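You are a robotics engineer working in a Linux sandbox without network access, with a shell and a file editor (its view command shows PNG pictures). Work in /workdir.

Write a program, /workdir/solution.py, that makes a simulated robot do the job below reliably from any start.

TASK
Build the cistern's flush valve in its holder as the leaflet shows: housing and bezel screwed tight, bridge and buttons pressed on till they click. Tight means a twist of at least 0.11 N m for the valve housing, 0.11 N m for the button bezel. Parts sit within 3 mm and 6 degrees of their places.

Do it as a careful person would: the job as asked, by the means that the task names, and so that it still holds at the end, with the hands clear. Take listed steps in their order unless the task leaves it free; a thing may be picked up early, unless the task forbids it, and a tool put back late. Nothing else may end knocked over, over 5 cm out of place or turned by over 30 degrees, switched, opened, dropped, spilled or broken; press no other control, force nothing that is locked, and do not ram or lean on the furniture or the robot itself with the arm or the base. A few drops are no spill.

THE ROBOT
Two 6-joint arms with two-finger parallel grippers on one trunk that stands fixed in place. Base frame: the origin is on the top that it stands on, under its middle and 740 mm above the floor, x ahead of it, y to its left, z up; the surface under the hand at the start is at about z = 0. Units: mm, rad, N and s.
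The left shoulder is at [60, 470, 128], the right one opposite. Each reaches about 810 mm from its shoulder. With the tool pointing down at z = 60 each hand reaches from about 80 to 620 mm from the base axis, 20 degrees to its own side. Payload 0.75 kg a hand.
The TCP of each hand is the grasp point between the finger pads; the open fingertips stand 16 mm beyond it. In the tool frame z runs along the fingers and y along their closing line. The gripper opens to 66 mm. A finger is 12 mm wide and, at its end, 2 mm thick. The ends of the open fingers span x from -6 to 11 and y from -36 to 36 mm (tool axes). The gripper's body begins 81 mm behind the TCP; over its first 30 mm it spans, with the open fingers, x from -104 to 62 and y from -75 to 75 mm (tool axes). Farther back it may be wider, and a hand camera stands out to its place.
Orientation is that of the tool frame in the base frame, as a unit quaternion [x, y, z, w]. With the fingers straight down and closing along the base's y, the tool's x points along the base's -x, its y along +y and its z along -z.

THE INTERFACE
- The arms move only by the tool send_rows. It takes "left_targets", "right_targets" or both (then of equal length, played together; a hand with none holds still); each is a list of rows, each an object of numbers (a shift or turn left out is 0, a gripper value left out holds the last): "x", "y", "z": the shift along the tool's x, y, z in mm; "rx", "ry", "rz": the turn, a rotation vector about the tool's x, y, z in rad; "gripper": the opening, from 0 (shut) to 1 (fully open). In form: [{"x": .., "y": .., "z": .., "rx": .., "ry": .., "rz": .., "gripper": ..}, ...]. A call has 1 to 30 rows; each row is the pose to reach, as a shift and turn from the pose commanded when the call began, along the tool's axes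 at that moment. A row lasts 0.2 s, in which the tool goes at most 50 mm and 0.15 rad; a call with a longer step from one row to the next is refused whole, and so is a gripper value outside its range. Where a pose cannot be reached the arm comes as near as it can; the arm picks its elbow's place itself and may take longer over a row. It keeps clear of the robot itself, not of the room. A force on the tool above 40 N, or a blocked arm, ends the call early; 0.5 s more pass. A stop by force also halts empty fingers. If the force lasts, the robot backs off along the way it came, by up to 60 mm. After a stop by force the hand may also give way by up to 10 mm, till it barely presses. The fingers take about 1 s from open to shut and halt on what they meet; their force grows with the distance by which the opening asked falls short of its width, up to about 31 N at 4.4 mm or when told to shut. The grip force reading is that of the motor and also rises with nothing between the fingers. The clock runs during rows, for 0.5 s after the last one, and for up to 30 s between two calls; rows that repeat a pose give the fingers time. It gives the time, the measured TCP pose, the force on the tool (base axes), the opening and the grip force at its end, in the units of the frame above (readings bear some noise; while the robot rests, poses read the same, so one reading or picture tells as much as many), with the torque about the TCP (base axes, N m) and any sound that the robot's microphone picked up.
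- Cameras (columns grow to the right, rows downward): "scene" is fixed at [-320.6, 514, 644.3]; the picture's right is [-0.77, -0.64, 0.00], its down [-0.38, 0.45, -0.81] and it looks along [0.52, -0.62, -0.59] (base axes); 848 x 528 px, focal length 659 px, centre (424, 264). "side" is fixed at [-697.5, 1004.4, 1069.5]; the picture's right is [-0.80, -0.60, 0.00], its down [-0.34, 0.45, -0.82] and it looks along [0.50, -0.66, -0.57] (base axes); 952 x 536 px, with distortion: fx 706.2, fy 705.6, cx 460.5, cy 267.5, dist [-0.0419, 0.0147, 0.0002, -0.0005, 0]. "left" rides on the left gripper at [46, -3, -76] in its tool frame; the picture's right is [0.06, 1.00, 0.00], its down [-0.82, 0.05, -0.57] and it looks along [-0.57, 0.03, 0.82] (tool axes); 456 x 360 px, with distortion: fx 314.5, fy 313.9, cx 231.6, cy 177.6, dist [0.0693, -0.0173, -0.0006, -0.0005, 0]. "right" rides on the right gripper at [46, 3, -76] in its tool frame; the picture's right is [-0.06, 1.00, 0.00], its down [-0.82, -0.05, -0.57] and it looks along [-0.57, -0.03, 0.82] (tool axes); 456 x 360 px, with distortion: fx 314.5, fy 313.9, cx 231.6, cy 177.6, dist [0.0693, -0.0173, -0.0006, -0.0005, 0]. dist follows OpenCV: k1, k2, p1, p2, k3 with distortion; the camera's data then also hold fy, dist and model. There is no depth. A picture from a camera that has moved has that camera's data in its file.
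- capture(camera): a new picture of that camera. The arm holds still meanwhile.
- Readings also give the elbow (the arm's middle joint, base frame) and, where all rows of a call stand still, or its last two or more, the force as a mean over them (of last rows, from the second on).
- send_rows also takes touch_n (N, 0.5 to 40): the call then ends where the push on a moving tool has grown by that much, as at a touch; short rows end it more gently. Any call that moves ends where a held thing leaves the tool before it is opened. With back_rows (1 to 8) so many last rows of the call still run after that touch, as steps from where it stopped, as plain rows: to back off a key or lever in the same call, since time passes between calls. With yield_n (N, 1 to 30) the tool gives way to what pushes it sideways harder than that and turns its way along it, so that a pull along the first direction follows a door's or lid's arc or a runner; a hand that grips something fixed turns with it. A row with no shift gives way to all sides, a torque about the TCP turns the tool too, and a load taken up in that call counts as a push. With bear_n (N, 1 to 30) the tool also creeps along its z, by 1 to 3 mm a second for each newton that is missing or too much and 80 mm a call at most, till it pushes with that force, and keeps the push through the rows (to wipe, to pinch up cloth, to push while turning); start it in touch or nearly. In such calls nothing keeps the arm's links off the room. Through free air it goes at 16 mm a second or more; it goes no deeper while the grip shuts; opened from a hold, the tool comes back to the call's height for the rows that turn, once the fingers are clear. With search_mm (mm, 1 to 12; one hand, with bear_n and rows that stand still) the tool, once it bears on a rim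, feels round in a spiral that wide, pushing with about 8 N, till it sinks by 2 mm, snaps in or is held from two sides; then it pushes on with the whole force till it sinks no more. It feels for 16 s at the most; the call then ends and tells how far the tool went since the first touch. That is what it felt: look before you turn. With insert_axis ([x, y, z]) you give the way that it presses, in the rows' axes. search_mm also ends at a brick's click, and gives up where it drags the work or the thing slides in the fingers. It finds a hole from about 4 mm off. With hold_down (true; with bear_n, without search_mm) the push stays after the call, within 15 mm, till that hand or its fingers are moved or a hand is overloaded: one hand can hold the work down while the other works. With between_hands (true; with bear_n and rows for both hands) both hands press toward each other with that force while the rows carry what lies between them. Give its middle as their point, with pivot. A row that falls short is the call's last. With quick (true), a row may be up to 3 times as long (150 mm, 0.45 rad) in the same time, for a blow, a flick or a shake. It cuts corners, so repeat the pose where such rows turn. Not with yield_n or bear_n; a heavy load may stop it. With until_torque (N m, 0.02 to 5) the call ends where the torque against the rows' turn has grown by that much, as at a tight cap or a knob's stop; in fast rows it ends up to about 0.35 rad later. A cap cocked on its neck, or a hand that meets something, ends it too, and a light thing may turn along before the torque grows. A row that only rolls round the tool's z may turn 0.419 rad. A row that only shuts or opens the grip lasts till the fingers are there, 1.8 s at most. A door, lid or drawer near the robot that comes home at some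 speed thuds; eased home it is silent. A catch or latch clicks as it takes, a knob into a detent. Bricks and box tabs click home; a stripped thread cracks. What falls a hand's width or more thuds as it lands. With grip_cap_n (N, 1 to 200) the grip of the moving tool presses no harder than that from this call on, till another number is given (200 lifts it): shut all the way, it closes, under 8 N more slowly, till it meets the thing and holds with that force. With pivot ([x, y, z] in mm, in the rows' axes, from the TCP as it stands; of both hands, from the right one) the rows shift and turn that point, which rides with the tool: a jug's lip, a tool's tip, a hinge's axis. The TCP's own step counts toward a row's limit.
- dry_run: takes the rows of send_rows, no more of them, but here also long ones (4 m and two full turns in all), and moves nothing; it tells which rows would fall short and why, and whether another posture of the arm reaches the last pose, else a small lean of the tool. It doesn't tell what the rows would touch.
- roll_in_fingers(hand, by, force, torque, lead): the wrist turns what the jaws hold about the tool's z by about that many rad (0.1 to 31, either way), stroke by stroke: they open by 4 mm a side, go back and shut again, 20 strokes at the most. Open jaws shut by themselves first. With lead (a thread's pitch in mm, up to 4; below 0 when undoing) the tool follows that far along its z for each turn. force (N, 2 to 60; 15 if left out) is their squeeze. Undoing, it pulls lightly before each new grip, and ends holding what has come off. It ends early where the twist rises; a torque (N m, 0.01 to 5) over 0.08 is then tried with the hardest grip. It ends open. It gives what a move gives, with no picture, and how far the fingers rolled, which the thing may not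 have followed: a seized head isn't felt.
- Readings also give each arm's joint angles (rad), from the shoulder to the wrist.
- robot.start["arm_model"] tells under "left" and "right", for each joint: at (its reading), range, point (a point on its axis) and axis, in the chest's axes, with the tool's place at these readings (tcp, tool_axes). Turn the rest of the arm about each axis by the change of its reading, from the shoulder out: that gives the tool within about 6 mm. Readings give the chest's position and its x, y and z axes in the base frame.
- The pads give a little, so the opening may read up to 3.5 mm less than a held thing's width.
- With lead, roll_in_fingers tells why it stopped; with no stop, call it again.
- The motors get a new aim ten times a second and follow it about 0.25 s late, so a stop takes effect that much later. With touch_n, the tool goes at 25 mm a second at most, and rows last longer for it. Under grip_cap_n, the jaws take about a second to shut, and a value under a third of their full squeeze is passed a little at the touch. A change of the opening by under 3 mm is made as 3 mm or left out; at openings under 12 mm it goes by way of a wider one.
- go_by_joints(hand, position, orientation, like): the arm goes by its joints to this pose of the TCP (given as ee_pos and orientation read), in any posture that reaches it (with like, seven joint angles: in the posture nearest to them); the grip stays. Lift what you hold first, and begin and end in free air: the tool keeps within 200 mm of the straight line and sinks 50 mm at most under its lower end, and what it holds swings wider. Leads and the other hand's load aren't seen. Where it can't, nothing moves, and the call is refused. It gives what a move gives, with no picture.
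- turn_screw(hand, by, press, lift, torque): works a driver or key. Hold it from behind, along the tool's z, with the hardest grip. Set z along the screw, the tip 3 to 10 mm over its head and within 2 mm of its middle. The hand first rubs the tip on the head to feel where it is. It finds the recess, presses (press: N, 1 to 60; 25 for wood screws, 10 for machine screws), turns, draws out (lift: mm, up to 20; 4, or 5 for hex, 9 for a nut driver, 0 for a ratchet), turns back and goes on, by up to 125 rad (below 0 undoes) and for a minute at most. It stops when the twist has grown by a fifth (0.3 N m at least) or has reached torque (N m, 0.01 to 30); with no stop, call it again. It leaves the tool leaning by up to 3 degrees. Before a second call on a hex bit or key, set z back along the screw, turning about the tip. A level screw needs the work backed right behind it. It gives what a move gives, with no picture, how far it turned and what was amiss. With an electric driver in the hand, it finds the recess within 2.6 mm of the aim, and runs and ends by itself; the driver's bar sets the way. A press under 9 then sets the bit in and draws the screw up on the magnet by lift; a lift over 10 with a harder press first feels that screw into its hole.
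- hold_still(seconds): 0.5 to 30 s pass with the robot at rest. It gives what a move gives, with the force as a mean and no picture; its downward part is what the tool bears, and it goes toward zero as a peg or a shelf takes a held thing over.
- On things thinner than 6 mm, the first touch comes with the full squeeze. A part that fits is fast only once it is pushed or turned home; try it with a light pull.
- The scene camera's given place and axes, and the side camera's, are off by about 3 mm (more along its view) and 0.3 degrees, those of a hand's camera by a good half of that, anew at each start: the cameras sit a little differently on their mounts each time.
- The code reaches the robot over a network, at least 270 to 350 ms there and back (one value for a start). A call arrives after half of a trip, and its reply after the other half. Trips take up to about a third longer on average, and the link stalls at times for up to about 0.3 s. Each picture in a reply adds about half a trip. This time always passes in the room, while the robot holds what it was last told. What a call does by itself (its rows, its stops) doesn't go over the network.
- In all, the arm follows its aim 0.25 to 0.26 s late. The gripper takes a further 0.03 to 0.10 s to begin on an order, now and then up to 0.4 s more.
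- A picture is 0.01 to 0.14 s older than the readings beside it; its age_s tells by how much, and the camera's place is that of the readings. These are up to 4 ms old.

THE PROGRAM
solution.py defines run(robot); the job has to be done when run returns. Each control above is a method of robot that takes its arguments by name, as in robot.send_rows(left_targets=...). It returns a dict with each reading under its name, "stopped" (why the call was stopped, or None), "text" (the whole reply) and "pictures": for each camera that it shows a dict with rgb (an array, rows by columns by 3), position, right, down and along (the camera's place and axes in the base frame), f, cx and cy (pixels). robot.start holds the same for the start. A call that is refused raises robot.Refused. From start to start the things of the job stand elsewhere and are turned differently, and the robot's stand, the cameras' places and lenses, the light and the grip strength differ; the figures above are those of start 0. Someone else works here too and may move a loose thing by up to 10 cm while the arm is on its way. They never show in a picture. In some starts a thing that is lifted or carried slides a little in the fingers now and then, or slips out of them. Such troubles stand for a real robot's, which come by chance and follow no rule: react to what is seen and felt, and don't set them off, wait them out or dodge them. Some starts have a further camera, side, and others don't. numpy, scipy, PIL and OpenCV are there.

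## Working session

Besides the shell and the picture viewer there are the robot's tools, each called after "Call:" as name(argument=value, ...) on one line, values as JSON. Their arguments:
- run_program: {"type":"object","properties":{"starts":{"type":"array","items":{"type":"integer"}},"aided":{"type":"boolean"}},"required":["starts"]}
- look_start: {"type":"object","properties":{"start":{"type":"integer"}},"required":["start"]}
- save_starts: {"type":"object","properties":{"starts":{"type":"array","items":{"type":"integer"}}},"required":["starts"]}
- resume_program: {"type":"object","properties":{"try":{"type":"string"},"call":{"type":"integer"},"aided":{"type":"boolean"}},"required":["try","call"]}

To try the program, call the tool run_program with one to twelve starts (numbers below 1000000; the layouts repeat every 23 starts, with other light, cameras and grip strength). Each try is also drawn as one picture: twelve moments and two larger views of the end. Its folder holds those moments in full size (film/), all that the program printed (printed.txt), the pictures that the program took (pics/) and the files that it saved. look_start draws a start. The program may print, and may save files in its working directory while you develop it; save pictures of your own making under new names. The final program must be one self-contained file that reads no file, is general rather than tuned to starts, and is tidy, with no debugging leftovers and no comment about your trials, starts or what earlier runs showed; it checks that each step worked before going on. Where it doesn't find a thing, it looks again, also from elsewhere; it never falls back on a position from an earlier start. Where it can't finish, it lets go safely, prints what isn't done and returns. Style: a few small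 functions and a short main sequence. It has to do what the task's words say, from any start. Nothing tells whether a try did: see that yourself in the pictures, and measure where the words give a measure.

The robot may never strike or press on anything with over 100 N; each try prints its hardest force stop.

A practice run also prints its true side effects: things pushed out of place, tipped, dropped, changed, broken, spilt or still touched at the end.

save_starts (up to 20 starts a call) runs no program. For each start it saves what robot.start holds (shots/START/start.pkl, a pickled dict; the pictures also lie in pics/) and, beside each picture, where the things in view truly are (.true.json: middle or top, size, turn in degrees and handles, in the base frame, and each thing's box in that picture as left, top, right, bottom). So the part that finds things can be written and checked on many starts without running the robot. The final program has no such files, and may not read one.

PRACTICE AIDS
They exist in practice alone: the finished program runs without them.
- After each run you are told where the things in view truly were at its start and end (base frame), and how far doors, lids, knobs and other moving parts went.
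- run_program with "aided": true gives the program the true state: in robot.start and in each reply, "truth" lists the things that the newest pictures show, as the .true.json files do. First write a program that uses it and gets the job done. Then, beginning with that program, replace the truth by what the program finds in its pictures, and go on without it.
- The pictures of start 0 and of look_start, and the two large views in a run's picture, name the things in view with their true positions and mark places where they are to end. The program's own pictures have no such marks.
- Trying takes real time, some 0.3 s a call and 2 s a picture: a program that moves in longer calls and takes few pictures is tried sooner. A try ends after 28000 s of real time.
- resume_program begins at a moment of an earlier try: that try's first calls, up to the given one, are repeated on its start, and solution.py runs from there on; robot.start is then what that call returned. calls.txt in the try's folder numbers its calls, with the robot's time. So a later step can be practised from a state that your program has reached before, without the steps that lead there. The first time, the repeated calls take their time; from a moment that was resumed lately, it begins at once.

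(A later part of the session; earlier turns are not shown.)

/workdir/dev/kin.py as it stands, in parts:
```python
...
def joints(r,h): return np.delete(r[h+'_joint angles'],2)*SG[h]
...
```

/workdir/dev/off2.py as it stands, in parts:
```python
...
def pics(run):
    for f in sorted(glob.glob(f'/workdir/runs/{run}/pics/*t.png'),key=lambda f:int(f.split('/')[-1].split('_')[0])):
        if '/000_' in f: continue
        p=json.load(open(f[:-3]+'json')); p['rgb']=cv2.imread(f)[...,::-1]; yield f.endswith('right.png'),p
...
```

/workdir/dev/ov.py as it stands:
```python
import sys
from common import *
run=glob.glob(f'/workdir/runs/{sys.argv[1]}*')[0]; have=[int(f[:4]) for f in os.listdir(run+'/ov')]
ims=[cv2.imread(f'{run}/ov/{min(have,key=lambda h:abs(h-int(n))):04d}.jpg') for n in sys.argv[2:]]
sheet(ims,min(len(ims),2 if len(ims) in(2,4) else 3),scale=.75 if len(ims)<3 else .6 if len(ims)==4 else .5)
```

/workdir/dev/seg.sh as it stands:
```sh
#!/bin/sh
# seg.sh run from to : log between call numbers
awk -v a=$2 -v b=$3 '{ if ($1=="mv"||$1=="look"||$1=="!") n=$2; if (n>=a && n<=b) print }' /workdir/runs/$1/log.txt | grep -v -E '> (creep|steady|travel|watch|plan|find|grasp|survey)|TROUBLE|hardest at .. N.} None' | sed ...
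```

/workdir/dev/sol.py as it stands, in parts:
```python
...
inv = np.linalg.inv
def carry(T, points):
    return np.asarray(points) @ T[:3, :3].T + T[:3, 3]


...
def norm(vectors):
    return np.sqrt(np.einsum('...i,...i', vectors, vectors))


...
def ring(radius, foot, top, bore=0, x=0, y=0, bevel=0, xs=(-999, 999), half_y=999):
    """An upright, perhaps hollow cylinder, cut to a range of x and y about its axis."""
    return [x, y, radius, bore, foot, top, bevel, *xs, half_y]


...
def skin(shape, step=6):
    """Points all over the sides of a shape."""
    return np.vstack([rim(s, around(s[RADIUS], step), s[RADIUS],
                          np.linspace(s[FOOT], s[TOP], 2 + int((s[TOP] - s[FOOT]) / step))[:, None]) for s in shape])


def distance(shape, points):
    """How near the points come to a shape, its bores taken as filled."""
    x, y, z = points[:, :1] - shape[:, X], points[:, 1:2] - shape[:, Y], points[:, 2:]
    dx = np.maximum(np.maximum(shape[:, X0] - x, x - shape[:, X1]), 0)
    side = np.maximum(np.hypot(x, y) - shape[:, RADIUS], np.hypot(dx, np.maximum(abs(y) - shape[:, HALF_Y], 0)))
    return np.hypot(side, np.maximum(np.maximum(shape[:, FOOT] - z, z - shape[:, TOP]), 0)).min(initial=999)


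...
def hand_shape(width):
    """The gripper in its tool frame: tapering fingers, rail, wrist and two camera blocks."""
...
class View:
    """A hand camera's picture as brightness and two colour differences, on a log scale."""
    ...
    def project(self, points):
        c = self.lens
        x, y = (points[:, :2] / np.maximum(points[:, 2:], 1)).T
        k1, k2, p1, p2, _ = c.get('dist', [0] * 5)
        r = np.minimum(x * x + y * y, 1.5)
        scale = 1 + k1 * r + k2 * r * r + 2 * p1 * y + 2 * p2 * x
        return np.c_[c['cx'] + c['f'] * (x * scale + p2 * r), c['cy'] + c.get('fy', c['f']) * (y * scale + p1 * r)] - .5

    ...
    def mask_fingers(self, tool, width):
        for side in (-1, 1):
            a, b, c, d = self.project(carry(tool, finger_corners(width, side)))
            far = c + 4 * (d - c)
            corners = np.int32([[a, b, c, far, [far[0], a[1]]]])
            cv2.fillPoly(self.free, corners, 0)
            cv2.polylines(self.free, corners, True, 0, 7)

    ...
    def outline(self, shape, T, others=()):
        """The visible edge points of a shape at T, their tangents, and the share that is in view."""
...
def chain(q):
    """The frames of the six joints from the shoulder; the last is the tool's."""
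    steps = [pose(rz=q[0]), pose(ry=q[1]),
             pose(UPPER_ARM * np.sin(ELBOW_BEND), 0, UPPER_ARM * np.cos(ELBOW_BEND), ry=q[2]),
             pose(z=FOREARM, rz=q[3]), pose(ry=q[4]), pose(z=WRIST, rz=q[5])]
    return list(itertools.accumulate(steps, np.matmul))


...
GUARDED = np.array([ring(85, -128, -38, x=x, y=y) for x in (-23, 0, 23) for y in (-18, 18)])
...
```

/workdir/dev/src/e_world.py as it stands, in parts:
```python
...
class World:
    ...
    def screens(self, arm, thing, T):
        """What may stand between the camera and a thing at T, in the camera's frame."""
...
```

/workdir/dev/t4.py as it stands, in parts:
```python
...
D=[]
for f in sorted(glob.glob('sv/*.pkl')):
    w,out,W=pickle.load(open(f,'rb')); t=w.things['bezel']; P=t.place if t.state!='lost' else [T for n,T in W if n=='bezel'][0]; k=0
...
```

View /workdir/dev/m.png

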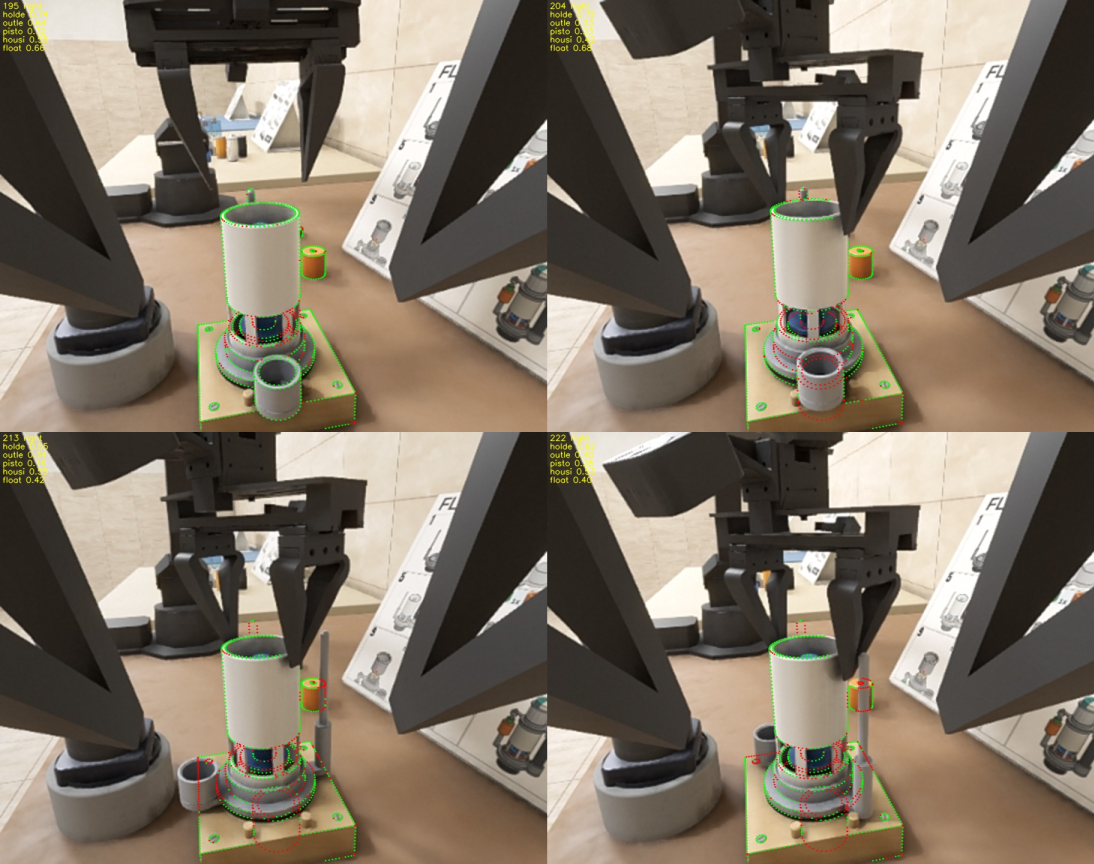

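```bash
cd /workdir/dev; sh seg.sh 028_start67 538 562 | cut -c1-260; python ov.py 028_start67 541 548
```

```text
 L538 r bezel set 0.53/0.9/1 [-0.5 0.5 162.0 -0.0 -0.7 -0.0] true[1 -0] z[162 206] tilt 0 yaw 25 
> fit #538 t=933
 chosen [ 70. -120. 0. 0. -0. -153.8] ['right', (20, 0), (20, 0)]
 > take #538 t=933
539l tip[-574.4 -140.5 158.0] F [0 4 0] M-0.14 w65 
 ! 540 send_rows {'right hand out of reach, approached as far as the arm can': "row 27 (row 27: the arm would meet the robot's body; short by 8.0 mm and 0.07 rad)"} None
540r tip[-14.1 -1.8 53.6] F [0 2 1] M0.02 w65 
 L541 r loose 0.71/1.0/1 [410.1 -139.2 0.4 -0.0 0.1 -23.2] true[400 -134] z[0 22] tilt 0 yaw -23 
542r tip[-12.5 -1.9 53.3] F [1 1 2] M0.02 w58 
 ! 543 send_rows {'right hand out of reach, approached as far as the arm can': "row 3 (row 3: the arm would meet the robot's body; short by 4.0 mm and 0.017 rad)"} None
543r tip[-10.8 -1.2 49.1] F [2 1 1] M0.00 w58 
 ! 544 send_rows {'right hand out of reach, approached as far as the arm can': "row 2 (row 2: the arm would meet the robot's body; short by 3.0 mm and 0.017 rad)"} None
544r tip[-9.6 -1.0 48.8] F [0 2 -1] M0.03 w58 
545r tip[-6.4 -2.3 49.9] F [0 0 -11] M0.03 w58 
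 ! 546 send_rows {'right hand out of reach, approached as far as the arm can': "row 1 (row 1: the arm would meet the robot's body; short by 4.0 mm and 0.0 rad)"} None
546r tip[-6.2 -3.1 49.6] F [1 1 2] M0.02 w58 
547r tip[-8.5 -6.6 51.0] F [0 0 -2] M0.01 w58 
548r tip[-7.1 -5.8 41.9] F [1 1 1] M0.03 w58 
 ! 549 send_rows {'right hand out of reach, approached as far as the arm can': "row 1 (row 1: the arm would meet the robot's body; short by 4.0 mm and 0.0 rad)"} None
549r tip[-7.1 -5.8 41.9] F [1 0 0] M0.02 w58 
550r tip[-5.6 -4.5 44.9] F [0 1 -5] M0.03 w58 
 ! 551 send_rows {'right hand out of reach, approached as far as the arm can': "row 1 (row 1: the arm would meet the robot's body; short by 3.0 mm and 0.0 rad)"} None
551r tip[-6.4 -4.8 43.0] F [1 0 -0] M0.02 w58 
552r tip[-7.1 -6.9 45.2] F [0 0 -3] M0.06 w58 
 ! 553 send_rows {'right hand out of reach, approached as far as the arm can': "row 2 (row 2: the arm would meet the robot's body; short by 5.0 mm and 0.0 rad)"} None
553r tip[-6.2 -6.5 41.4] F [1 1 0] M-0.01 w58 
554r tip[-7.1 -6.5 43.1] F [-1 0 -6] M-0.02 w58 
 ! 555 send_rows {'right hand out of reach, approached as far as the arm can': "row 2 (row 2: the arm would meet the robot's body; short by 4.0 mm and 0.0 rad)"} None
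555r tip[-7.9 -6.7 38.9] F [1 0 2] M0.04 w58 
556r tip[-6.4 -6.9 41.1] F [-1 0 -13] M-0.03 w58 
 ! 557 send_rows {'right hand out of reach, approached as far as the arm can': "row 1 (row 1: the arm would meet the robot's body; short by 5.0 mm and 0.017 rad)"} None
557r tip[-6.8 -7.4 40.0] F [1 0 0] M0.00 w58 
Fitting the small button: the fingers have come down on something at the small button.
> recover #557 t=966
558l tip[-574.6 -139.3 158.9] F [0 0 0] M0.03 w65 
559l tip[-574.6 -139.3 158.9] F [0 0 0] M0.01 w65 
560l tip[-575.0 -139.6 189.5] F [1 -4 -6] M0.05 w65 
561r tip[-6.7 -7.5 39.6] F [0 1 -3] M0.03 w58 
562r tip[-5.7 -7.7 39.2] F [0 1 -3] M-0.01 w65 
```

View /workdir/dev/m.png

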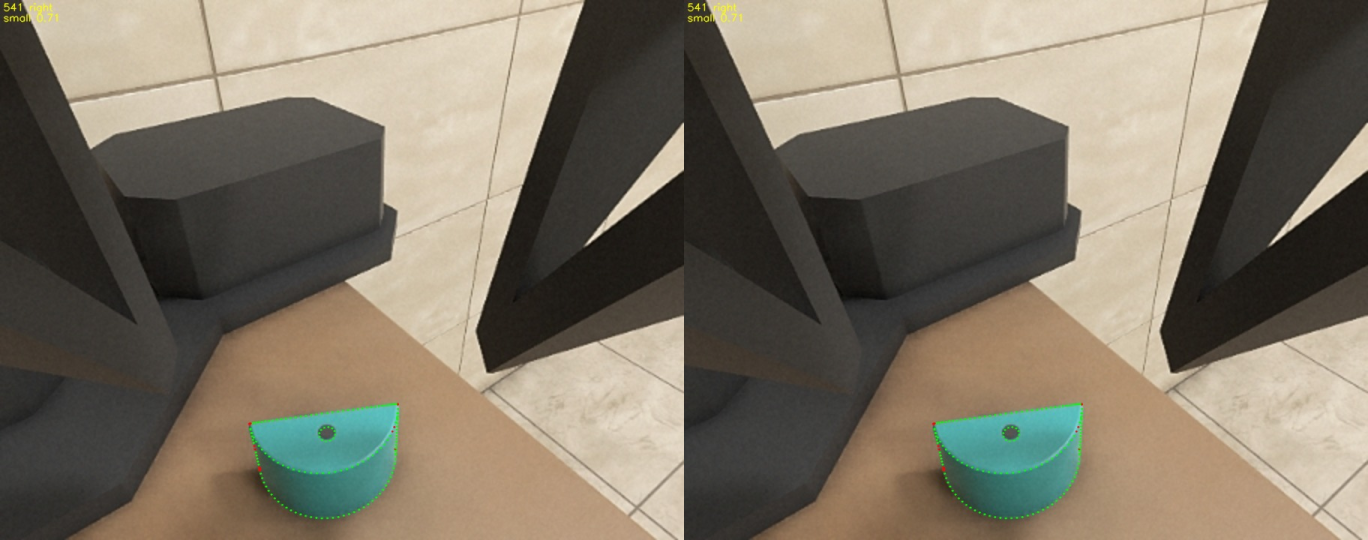

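```bash
cd /workdir/dev; export OMP_NUM_THREADS=1; python - <<'E'
from common import *
from sol import *
import re
np.set_printoptions(precision=2,suppress=True,linewidth=200)
H=skin(hand_shape(66)[-4:],10)
COL=np.array([ring(1,-128,30)])
for run in sorted(glob.glob('/workdir/runs/02[78]*')):
    M=pickle.load(open(run+'/moves.pkl','rb')); halts={int(l.split()[1]) for l in open(run+'/log.txt') if "robot's body" in l}
    d=[(round(distance(COL,carry(chain(m[5])[-1],H))),m[0]) for m in M]
    print(run[-7:],'min',min(x for x in d if x[1] not in halts),'halts',[x for x in d if x[1] in halts][:6])
M=pickle.load(open('/workdir/runs/028_start67/moves.pkl','rb'))
for m in M:
    if m[0] in(540,549,557):
        p=carry(chain(m[5])[-1],H); i=norm(p[:,:2]).argmin(); print(m[5],H[i],p[i],norm(p[i,:2]))
E
cat feas.py
```

```text
_start1 min (98, 437) halts []
_start2 min (99, 292) halts [(109, 555), (109, 558), (112, 560), (112, 562)]
_start3 min (86, 428) halts []
_start8 min (114, 664) halts []
start46 min (95, 523) halts [(95, 521), (96, 525), (96, 527), (96, 529)]
start51 min (83, 286) halts []
start52 min (81, 296) halts []
start53 min (68, 560) halts [(69, 557), (67, 561), (69, 563), (70, 565), (72, 570), (72, 572)]
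start54 min (225, 38) halts []
start56 min (213, 38) halts []
start58 min (80, 578) halts []
start59 min (100, 124) halts []
start60 min (141, 117) halts []
start65 min (185, 37) halts []
start66 min (135, 37) halts []
start67 min (87, 274) halts [(105, 540), (103, 543), (103, 544), (103, 546), (107, 549), (105, 551)]
[ 1.85 -0.34  2.52  0.23  1.23 -2.46] [-22.    74.12 -75.  ] [-18.51 103.95  23.07] 105.58621190640723
[ 1.88 -0.3   2.54  0.25  1.19 -2.54] [-22.    74.12 -75.  ] [-20.7  105.74   9.77] 107.74432140652456
[ 1.89 -0.3   2.54  0.26  1.17 -2.53] [-22.    74.12 -75.  ] [-22.65 105.13   7.85] 107.54427046381619
import sys,time
from common import *
import sol
from sol import *
from off1 import true_places,Mock
def make(s):
    R=Mock(); R.start=start(s); w=World(R); W=true_places(s); rods=[T for n,T in W if n=='rod']
    for n,t in w.things.items():
        c=[rods[n[0]=='s']] if 'rod' in n and len(rods)>(n[0]=='s') else [T for k,T in W if k==n.split()[0].replace('holder','outlet')]
        if c: t.put(c[0],SHAKE); t.state='loose'
    return w
def desc(x): return (round(float(np.arcsin((np.cross(x[:3,1],x[:3,2]))[2])/DEG)),round(float(np.arctan2(-x[0,1],x[1,1])/DEG)))
if __name__=='__main__':
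  for s in map(int,sys.argv[1:]):
    w=make(s); out=[]
    for st in STEPS:
        t=w.things[st.name]
        if t.state=='lost': out.append(st.name[:4]+'?')
        else:
          try:
            t0=time.time(); mv,(a,h1,h2)=plan(w,st); txt=f'{st.name[:4]}:{a.side[0]}{-desc(h1)[0]}'
            lw=a.leeway(t.place@h1,mv.opening)
            if lw<15: txt+=f'(lw{lw:.0f})'
            if mv is not st:
                txt+=f'>{mv.spot[:2,3]}w{mv.width}s{mv.skew}'; t.put(mv.spot,SHAKE); mv,(a,h1,h2)=plan(w,st); txt+=f'{a.side[0]}{-desc(h1)[0]}'+'!!'*(mv is not st)
            if time.time()-t0>3: txt+=f'[{time.time()-t0:.0f}s]'
            out.append(txt)
          except Trouble: out.append(f'{st.name.upper()}{t.T[:2,3].round()}')
        t.put(pose(st.x,0,st.seat-6*(st.joint=='screw')),SHAKE,w.things['outlet']); t.state='set'
    print(s,*out,flush=True)
```

```bash
cd /workdir/dev; export OMP_NUM_THREADS=1; python - <<'E'
from common import *
from sol import *
np.set_printoptions(precision=0,suppress=True,linewidth=200)
def lee(T,width): return [min(distance(GUARDED, carry(T, [[2, side * (width / 2 + 1 + back / 20), 3 - back] for side in (-1, 1)]))- 11 - back / 4,99) for back in (0, 30, 60, 90)]
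for run,ns in (('67',(540,543,549,553,557)),('53',(557,563,572,580,590)),('46',(521,525,529))):
  M=pickle.load(open(f'/workdir/runs/028_start{run}/moves.pkl','rb')); halts={int(l.split()[1]) for l in open(f'/workdir/runs/028_start{run}/log.txt') if "robot's body" in l}
  print(sorted(halts)[:24])
  for m in M:
    if m[0] in ns and m[0] in halts:
        T=chain(m[5])[-1]; print(run,m[0],np.array(lee(T,58)),'tips',*carry(T,[[2,30,16],[2,-30,16]]),'rail',*carry(T,[[0,75,-93],[0,-75,-93]]),'block',carry(T,[-106,0,-81]),'cam',carry(T,[62,0,-81]))
E
```

```text
[540, 543, 544, 546, 549, 551, 553, 555, 557, 565, 568, 570, 572, 574, 576, 578, 580, 582, 592, 595, 597, 599, 601, 603]
67 540 [13. 13. 25. 44.] tips [-59. 118. -72.] [-112.  146.  -73.] rail [ -5. 127.  33.] [-137.  198.   29.] block [-121.   72.   55.] cam [-45. 210.  -1.]
67 543 [11. 10. 21. 39.] tips [-60. 115. -76.] [-113.  143.  -77.] rail [ -6. 126.  28.] [-139.  195.   25.] block [-121.   68.   51.] cam [-46. 208.  -5.]
67 549 [13. 12. 18. 34.] tips [-65. 115. -84.] [-119.  140.  -84.] rail [ -9. 130.  19.] [-146.  191.   19.] block [-120.   66.   45.] cam [-55. 210. -14.]
67 553 [13. 12. 18. 34.] tips [-66. 115. -84.] [-120.  139.  -84.] rail [-10. 129.  18.] [-147.  191.   18.] block [-121.   66.   44.] cam [-56. 209. -15.]
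67 557 [14. 13. 17. 33.] tips [-66. 116. -86.] [-121.  141.  -86.] rail [-11. 129.  17.] [-147.  192.   17.] block [-122.   66.   42.] cam [-56. 210. -15.]
[557, 561, 563, 565, 570, 572, 574, 576, 578]
53 557 [12.  6. 18. 38.] tips [119.  66. -74.] [117. 125. -74.] rail [125.  20.  34.] [119. 170.  36.] block [15. 90. 28.] cam [183.  97.  20.]
53 563 [15.  8.  7. 22.] tips [124.  63. -93.] [121. 123. -93.] rail [129.  19.  16.] [122. 169.  15.] block [19. 89.  9.] cam [187.  97.   1.]
53 572 [18. 11.  5. 15.] tips [ 126.   65. -104.] [ 123.  125. -105.] rail [131.  21.   5.] [125. 171.   4.] block [21. 91. -2.] cam [189.  98. -10.]
[521, 525, 527, 529]
46 521 [ 2.  8. 28. 49.] tips [ 82.  91. -64.] [131.  56. -62.] rail [ 64. 147.  39.] [186.  60.  42.] block [182. 182.  -3.] cam [88. 52. 48.]
46 525 [ 2.  4. 14. 33.] tips [ 83.  91. -83.] [132.  57. -81.] rail [ 63. 147.  19.] [186.  61.  24.] block [182. 183. -22.] cam [89. 53. 29.]
46 529 [ 2.  4. 12. 31.] tips [ 83.  90. -85.] [133.  56. -83.] rail [ 64. 147.  16.] [187.  61.  21.] block [182. 183. -25.] cam [89. 53. 26.]
```

```bash
cd /workdir/dev; export OMP_NUM_THREADS=1; cat > t10.py <<'E'
from off2 import *
np.set_printoptions(precision=2,suppress=True,linewidth=200)
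for run in sorted(glob.glob('/workdir/runs/02[78]*'))+sorted(glob.glob('/workdir/runs/008*')):
    out={0:[],1:[]}
    for i,(side,p) in zip(range(18),pics(run.split('/')[-1])):
        v=View(p); out[side].append(np.r_[np.median(v.image[270:].reshape(-1,3),0),np.median(v.image[60:120,5:35].reshape(-1,3),0)])
    print(run[-11:],*[np.median(o,0) for o in out.values()],np.ptp(out[0],axis=0)[1:3])
E
python t10.py
```

```text
/027_start1 [4.82 0.03 0.06 5.09 0.08 0.14] [4.75 0.01 0.04 4.62 0.14 0.23] [0.14 0.23]
/027_start2 [4.88 0.06 0.08 4.99 0.11 0.13] [4.77 0.06 0.12 4.63 0.21 0.33] [0.18 0.28]
/027_start3 [4.84 0.04 0.12 4.76 0.17 0.3 ] [4.78 0.03 0.12 5.04 0.09 0.19] [0.1  0.13]
/027_start8 [ 4.87 -0.03  0.02  5.1  -0.01  0.04] [4.87 0.1  0.17 4.72 0.25 0.39] [0.14 0.22]
028_start46 [4.66 0.07 0.15 4.85 0.15 0.26] [4.78 0.09 0.14 4.74 0.19 0.33] [0.16 0.25]
028_start51 [4.75 0.07 0.16 5.01 0.04 0.12] [5.01 0.13 0.2  4.94 0.24 0.38] [0.12 0.24]
028_start52 [4.87 0.07 0.12 4.64 0.2  0.29] [4.77 0.05 0.13 4.9  0.12 0.2 ] [0.09 0.11]
028_start53 [4.74 0.07 0.15 4.91 0.17 0.3 ] [4.94 0.11 0.21 4.77 0.25 0.42] [0.19 0.29]
028_start54 [4.92 0.09 0.15 5.09 0.1  0.14] [5.07 0.03 0.08 4.91 0.17 0.3 ] [0.14 0.23]
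028_start56 [5.1  0.1  0.16 4.88 0.24 0.36] [4.75 0.11 0.17 5.13 0.12 0.18] [0.08 0.1 ]
028_start58 [4.71 0.06 0.11 4.88 0.07 0.14] [4.78 0.08 0.14 4.75 0.23 0.36] [0.18 0.28]
028_start59 [4.86 0.1  0.19 5.05 0.18 0.28] [4.67 0.06 0.12 4.56 0.2  0.31] [0.14 0.23]
028_start60 [4.89 0.07 0.14 5.1  0.06 0.11] [5.02 0.08 0.13 4.93 0.21 0.33] [0.17 0.27]
028_start65 [4.73 0.06 0.07 4.94 0.16 0.21] [4.85 0.08 0.13 4.85 0.19 0.31] [0.06 0.11]
028_start66 [4.76 0.06 0.11 5.04 0.14 0.21] [4.85 0.06 0.11 4.81 0.21 0.33] [0.16 0.26]
028_start67 [4.83 0.05 0.13 5.05 0.06 0.13] [4.9  0.06 0.13 4.84 0.2  0.34] [0.17 0.27]
/008_start1 [4.83 0.03 0.06 5.01 0.09 0.15] [4.8  0.01 0.04 4.71 0.14 0.24] [0.13 0.2 ]
008_start10 [4.78 0.06 0.15 4.54 0.18 0.3 ] [4.71 0.09 0.15 4.97 0.17 0.24] [0.07 0.09]
008_start14 [4.98 0.06 0.1  5.3  0.05 0.09] [5.08 0.07 0.1  4.93 0.19 0.29] [0.16 0.24]
/008_start2 [4.98 0.07 0.1  5.19 0.11 0.16] [4.87 0.06 0.12 4.72 0.2  0.34] [0.18 0.28]
008_start20 [4.85 0.05 0.12 5.02 0.13 0.22] [4.94 0.03 0.1  4.82 0.17 0.32] [0.07 0.13]
008_start21 [4.87 0.03 0.06 5.2  0.04 0.07] [4.92 0.04 0.07 4.82 0.18 0.28] [0.17 0.25]
/008_start3 [4.8  0.04 0.12 4.74 0.17 0.3 ] [4.68 0.04 0.13 4.92 0.1  0.2 ] [0.1  0.13]
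/008_start4 [4.99 0.07 0.12 5.18 0.14 0.21] [4.96 0.03 0.08 4.85 0.14 0.25] [0.16 0.27]
/008_start6 [4.81 0.05 0.13 4.7  0.18 0.3 ] [4.64 0.06 0.12 4.91 0.12 0.19] [0.08 0.11]
/008_start8 [ 4.95 -0.03  0.01  5.24  0.03  0.1 ] [4.81 0.1  0.17 4.74 0.24 0.38] [0.14 0.21]
```

```bash
cd /workdir/dev; export OMP_NUM_THREADS=1; (python off2.py $(cd ../runs; ls -d 028* | head -6) > o1.txt & python off2.py $(cd ../runs; ls -d 028* | tail -6) > o2.txt; wait); cat o1.txt o2.txt; cat > t10.py <<'E'
from off2 import *
np.set_printoptions(precision=2,suppress=True,linewidth=200)
C={}
for f in sorted(glob.glob('sv/*.pkl')):
    w,out,W=pickle.load(open(f,'rb'))
    for arm in w.arms:
      vs=[(q,View(p)) for a,q,p in out if a is arm]; tb=np.array([np.median(v.image[:90].reshape(-1,3),0) for q,v in vs]); ref=np.median(tb,0)
      for (q,v),t0 in zip(vs,tb):
        arm.joints.read=q; v.mask_fingers(inv(arm.camera.T),66)
        C.setdefault('table',[]).append((t0,ref)); c=v.chroma[:90].ravel(); C.setdefault('t90',[]).append(np.percentile(c,85)-np.median(c))
        for n,t in list(w.things.items()):
            if t.state=='lost': continue
            T=inv(arm.camera.place)@t.place
            if norm(T[:3,3])<450 and v.outline(t.shape,T,w.screens(arm,t,T))[2]>.9:
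                m=np.zeros_like(v.free); cv2.fillConvexPoly(m,cv2.convexHull(np.int32(v.project(carry(T,t.skin)))),1); m=cv2.erode(m,np.ones((3,3)))
                if m.sum()>10: C.setdefault(n.replace('second','first'),[]).append((np.median(v.image[m>0],0),ref))
print(np.percentile(C.pop('t90'),[50,90,99]))
for n,l in C.items():
    a,r=np.array(l).transpose(1,0,2); txt=''
    for x in (a,a-r+[0,.2,.32]):
        h=np.degrees(np.arctan2(x[:,2],x[:,1]))%360; txt+=f' hue {np.percentile(h,[1,99]).round()} chroma {np.percentile(np.hypot(x[:,1],x[:,2]),[1,50,99])}'
    print(n,len(l),txt,'light',np.percentile((a-r)[:,0],[1,99]))
E
python t10.py
```

```text
028_start46 
028_start51 
028_start52 
028_start53 housi:1[4,1,0]
028_start54 
028_start56 housi:1[-4,-1,0] colla:1[-4,-1,0]
028_start58 housi:1[2,-3,0]
028_start59 float:0LOST
028_start60 bridg:5[-4,-1,-173]
028_start65 small:1[-1,-1,0]
028_start66 secon:1[3,-3,0]
028_start67 small:1[1,0,0]
[0.05 0.08 0.12]
table 416  hue [53. 67.] chroma [0.14 0.32 0.43] hue [57. 60.] chroma [0.31 0.38 0.42] light [-0.19  0.17]
collar 68  hue [148. 173.] chroma [0.37 0.46 0.53] hue [146. 154.] chroma [0.34 0.45 0.49] light [-0.31  0.1 ]
seal 89  hue [28. 35.] chroma [0.66 0.87 0.96] hue [32. 35.] chroma [0.84 0.93 0.99] light [-0.47 -0.09]
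float 86  hue [59. 70.] chroma [0.5  0.78 0.99] hue [60. 66.] chroma [0.61 0.85 1.  ] light [-0.32  0.24]
piston 74  hue [227. 236.] chroma [0.43 0.67 0.82] hue [226. 235.] chroma [0.36 0.6  0.7 ] light [-0.39  0.12]
housing 43  hue [ 44. 207.] chroma [0.02 0.1  0.21] hue [59. 66.] chroma [0.1  0.17 0.21] light [-0.16  0.26]
outlet 103  hue [ 22. 352.] chroma [0.01 0.03 0.17] hue [44. 76.] chroma [0.01 0.05 0.14] light [-0.11  0.12]
holder 88  hue [58. 88.] chroma [0.09 0.23 0.36] hue [61. 68.] chroma [0.2  0.3  0.36] light [-0.09  0.19]
bezel 56  hue [50. 65.] chroma [0.08 0.2  0.38] hue [55. 58.] chroma [0.19 0.27 0.4 ] light [-0.96 -0.38]
small button 56  hue [198. 211.] chroma [0.14 0.63 0.82] hue [192. 205.] chroma [0.11 0.6  0.75] light [-0.05  0.58]
tube 52  hue [ 34. 274.] chroma [0.02 0.18 0.3 ] hue [45. 60.] chroma [0.09 0.23 0.31] light [-0.73 -0.27]
large button 68  hue [ 34. 317.] chroma [0.   0.02 0.11] hue [ 49. 202.] chroma [0.02 0.07 0.13] light [0.41 0.69]
bridge 65  hue [ 15. 333.] chroma [0.   0.03 0.11] hue [44. 66.] chroma [0.04 0.06 0.09] light [-0.27 -0.01]
first rod 4  hue [82. 84.] chroma [0.74 0.77 0.79] hue [81. 82.] chroma [0.79 0.82 0.83] light [0.27 0.34]
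```

```bash
cd /workdir/dev; for r in ../runs/02[78]*; do echo -n "$(basename $r): "; awk '/> lower seal/{p=1} /> let_go seal/{if(p)exit} p&&$1=="mv"' $r/log.txt | sed -E 's/.*part\[[^ ]+ [^ ]+ ([0-9]+)\.[0-9] .*F \[[^ ]+ [^ ]+ ([-0-9]+)\].*/\1:\2/' | awk -F: '$1<77{printf "%s ",$0}'; echo; done; sh seg.sh 028_start65 76 104 | grep -v tip | cut -c1-150
```

```text
027_start1: 75:0 70:4 67:7 61:6 53:7 47:7 39:6 38:15 38:18 38:22 38:27 38:29 
027_start2: 76:2 75:12 69:9 61:8 55:10 48:10 42:11 38:17 38:19 38:25 37:31 
027_start3: 75:2 71:10 69:10 66:15 58:11 51:14 46:12 40:13 38:17 38:21 37:29 
027_start8: 76:1 75:13 74:17 65:13 59:11 52:14 47:16 40:17 38:20 37:27 37:25 37:22 37:27 37:31 
028_start46: 74:3 72:5 68:8 59:7 55:10 49:12 43:15 39:23 37:32 
028_start51: 75:4 72:5 68:9 62:10 56:16 50:18 46:25 38:25 37:35 
028_start52: 73:5 69:8 61:6 54:7 49:10 44:13 37:18 37:31 
028_start53: 72:4 67:6 59:7 54:13 48:16 38:15 38:23 38:-1 38:1 38:5 38:6 38:14 38:19 38:29 
028_start54: 76:1 73:6 70:10 67:18 60:17 57:24 55:29 55:10 55:-1 55:-0 61:-11 64:-4 56:2 54:10 50:13 48:18 41:21 38:28 
028_start56: 76:2 72:8 69:11 62:12 60:17 57:22 50:26 48:29 48:7 48:1 48:1 56:-10 58:-4 50:-0 48:10 46:11 40:13 38:20 38:30 
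028_start58: 75:1 72:6 68:10 61:8 56:11 52:16 46:19 40:24 37:32 
028_start59: 75:2 73:7 69:10 64:13 61:17 57:19 54:24 48:31 48:4 48:-1 53:-9 52:0 53:-1 49:9 46:10 42:15 38:21 38:34 
028_start60: 74:-3 76:-2 74:-3 73:5 71:9 71:15 63:17 53:17 47:22 38:23 34:27 
028_start65: 76:4 73:6 69:9 63:11 56:15 52:16 50:25 45:23 38:30 
028_start66: 76:1 74:6 69:11 66:16 58:16 54:22 49:28 49:2 49:0 53:-8 51:2 51:-1 51:-6 49:10 49:12 41:14 38:26 38:26 38:32 
028_start67: 75:1 72:6 67:8 61:10 55:11 52:14 47:22 41:24 37:31 
 > check seal #77 t=165
 L78 l seal set 0.80/0.6/2 [-0.6 -0.1 41.9 -0.3 -1.2 -0.0] true[0 0] z[40 59] tilt 1 yaw 6 
 L79 r seal set 0.66/0.5/0 [-0.6 -0.0 41.8 -0.1 -1.2 0.0] true[0 0] z[40 59] tilt 1 yaw 6 | low housi:0.31 
Fitting the seal: the seal does not sit in its place.
> recover seal #79 t=165
> fit seal #85 t=177
 chosen None ['left', (0, 30), (0, 30)]
 > take seal #85 t=177
 L88 l seal loose 0.80/0.9/1 [-0.6 -0.0 41.9 -0.2 -1.4 -0.0] true[0 0] z[40 59] tilt 1 yaw 6 
 L92 l seal loose 0.72/0.8/1 [-0.6 0.0 41.8 -0.2 -1.5 -0.0] true[0 0] z[40 59] tilt 1 yaw 6 
 L96 l seal loose 0.70/0.7/1 [-0.6 0.0 41.7 -0.2 -1.6 -0.0] true[0 0] z[40 59] tilt 1 yaw 6 
 > bring seal #97 t=198
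98l [0.8 1.9 97.6 -0.8 -1.8 -0.2] F [0 -2 -10] M0.01 w15 
 L99 l seal held 0.61/0.7/0 [0.4 1.6 97.8 -0.7 -1.8 -0.2] grip[-0.1 -0.0 1.1 0.1 -0.0] true[1 0] z[96 116] tilt 1 yaw 6 
100l [-1.0 -0.5 91.4 0.6 0.1 -0.0] F [0 1 -1] M0.02 w15 
 > lower seal #100 t=203
 L101 l seal held 0.60/0.7/0 [-1.1 -0.4 91.4 0.9 0.2 -0.1] grip[-0.1 -0.0 1.1 0.0 0.3] true[-1 -1] z[90 110] tilt 1 yaw 6 
 L102 r | low outle:0.06 outlet->lost
103l [-1.7 -0.1 86.3 0.9 -0.0 -0.0] F [0 1 -1] M-0.03 w15 
 L104 l | low outle:0.06 
```

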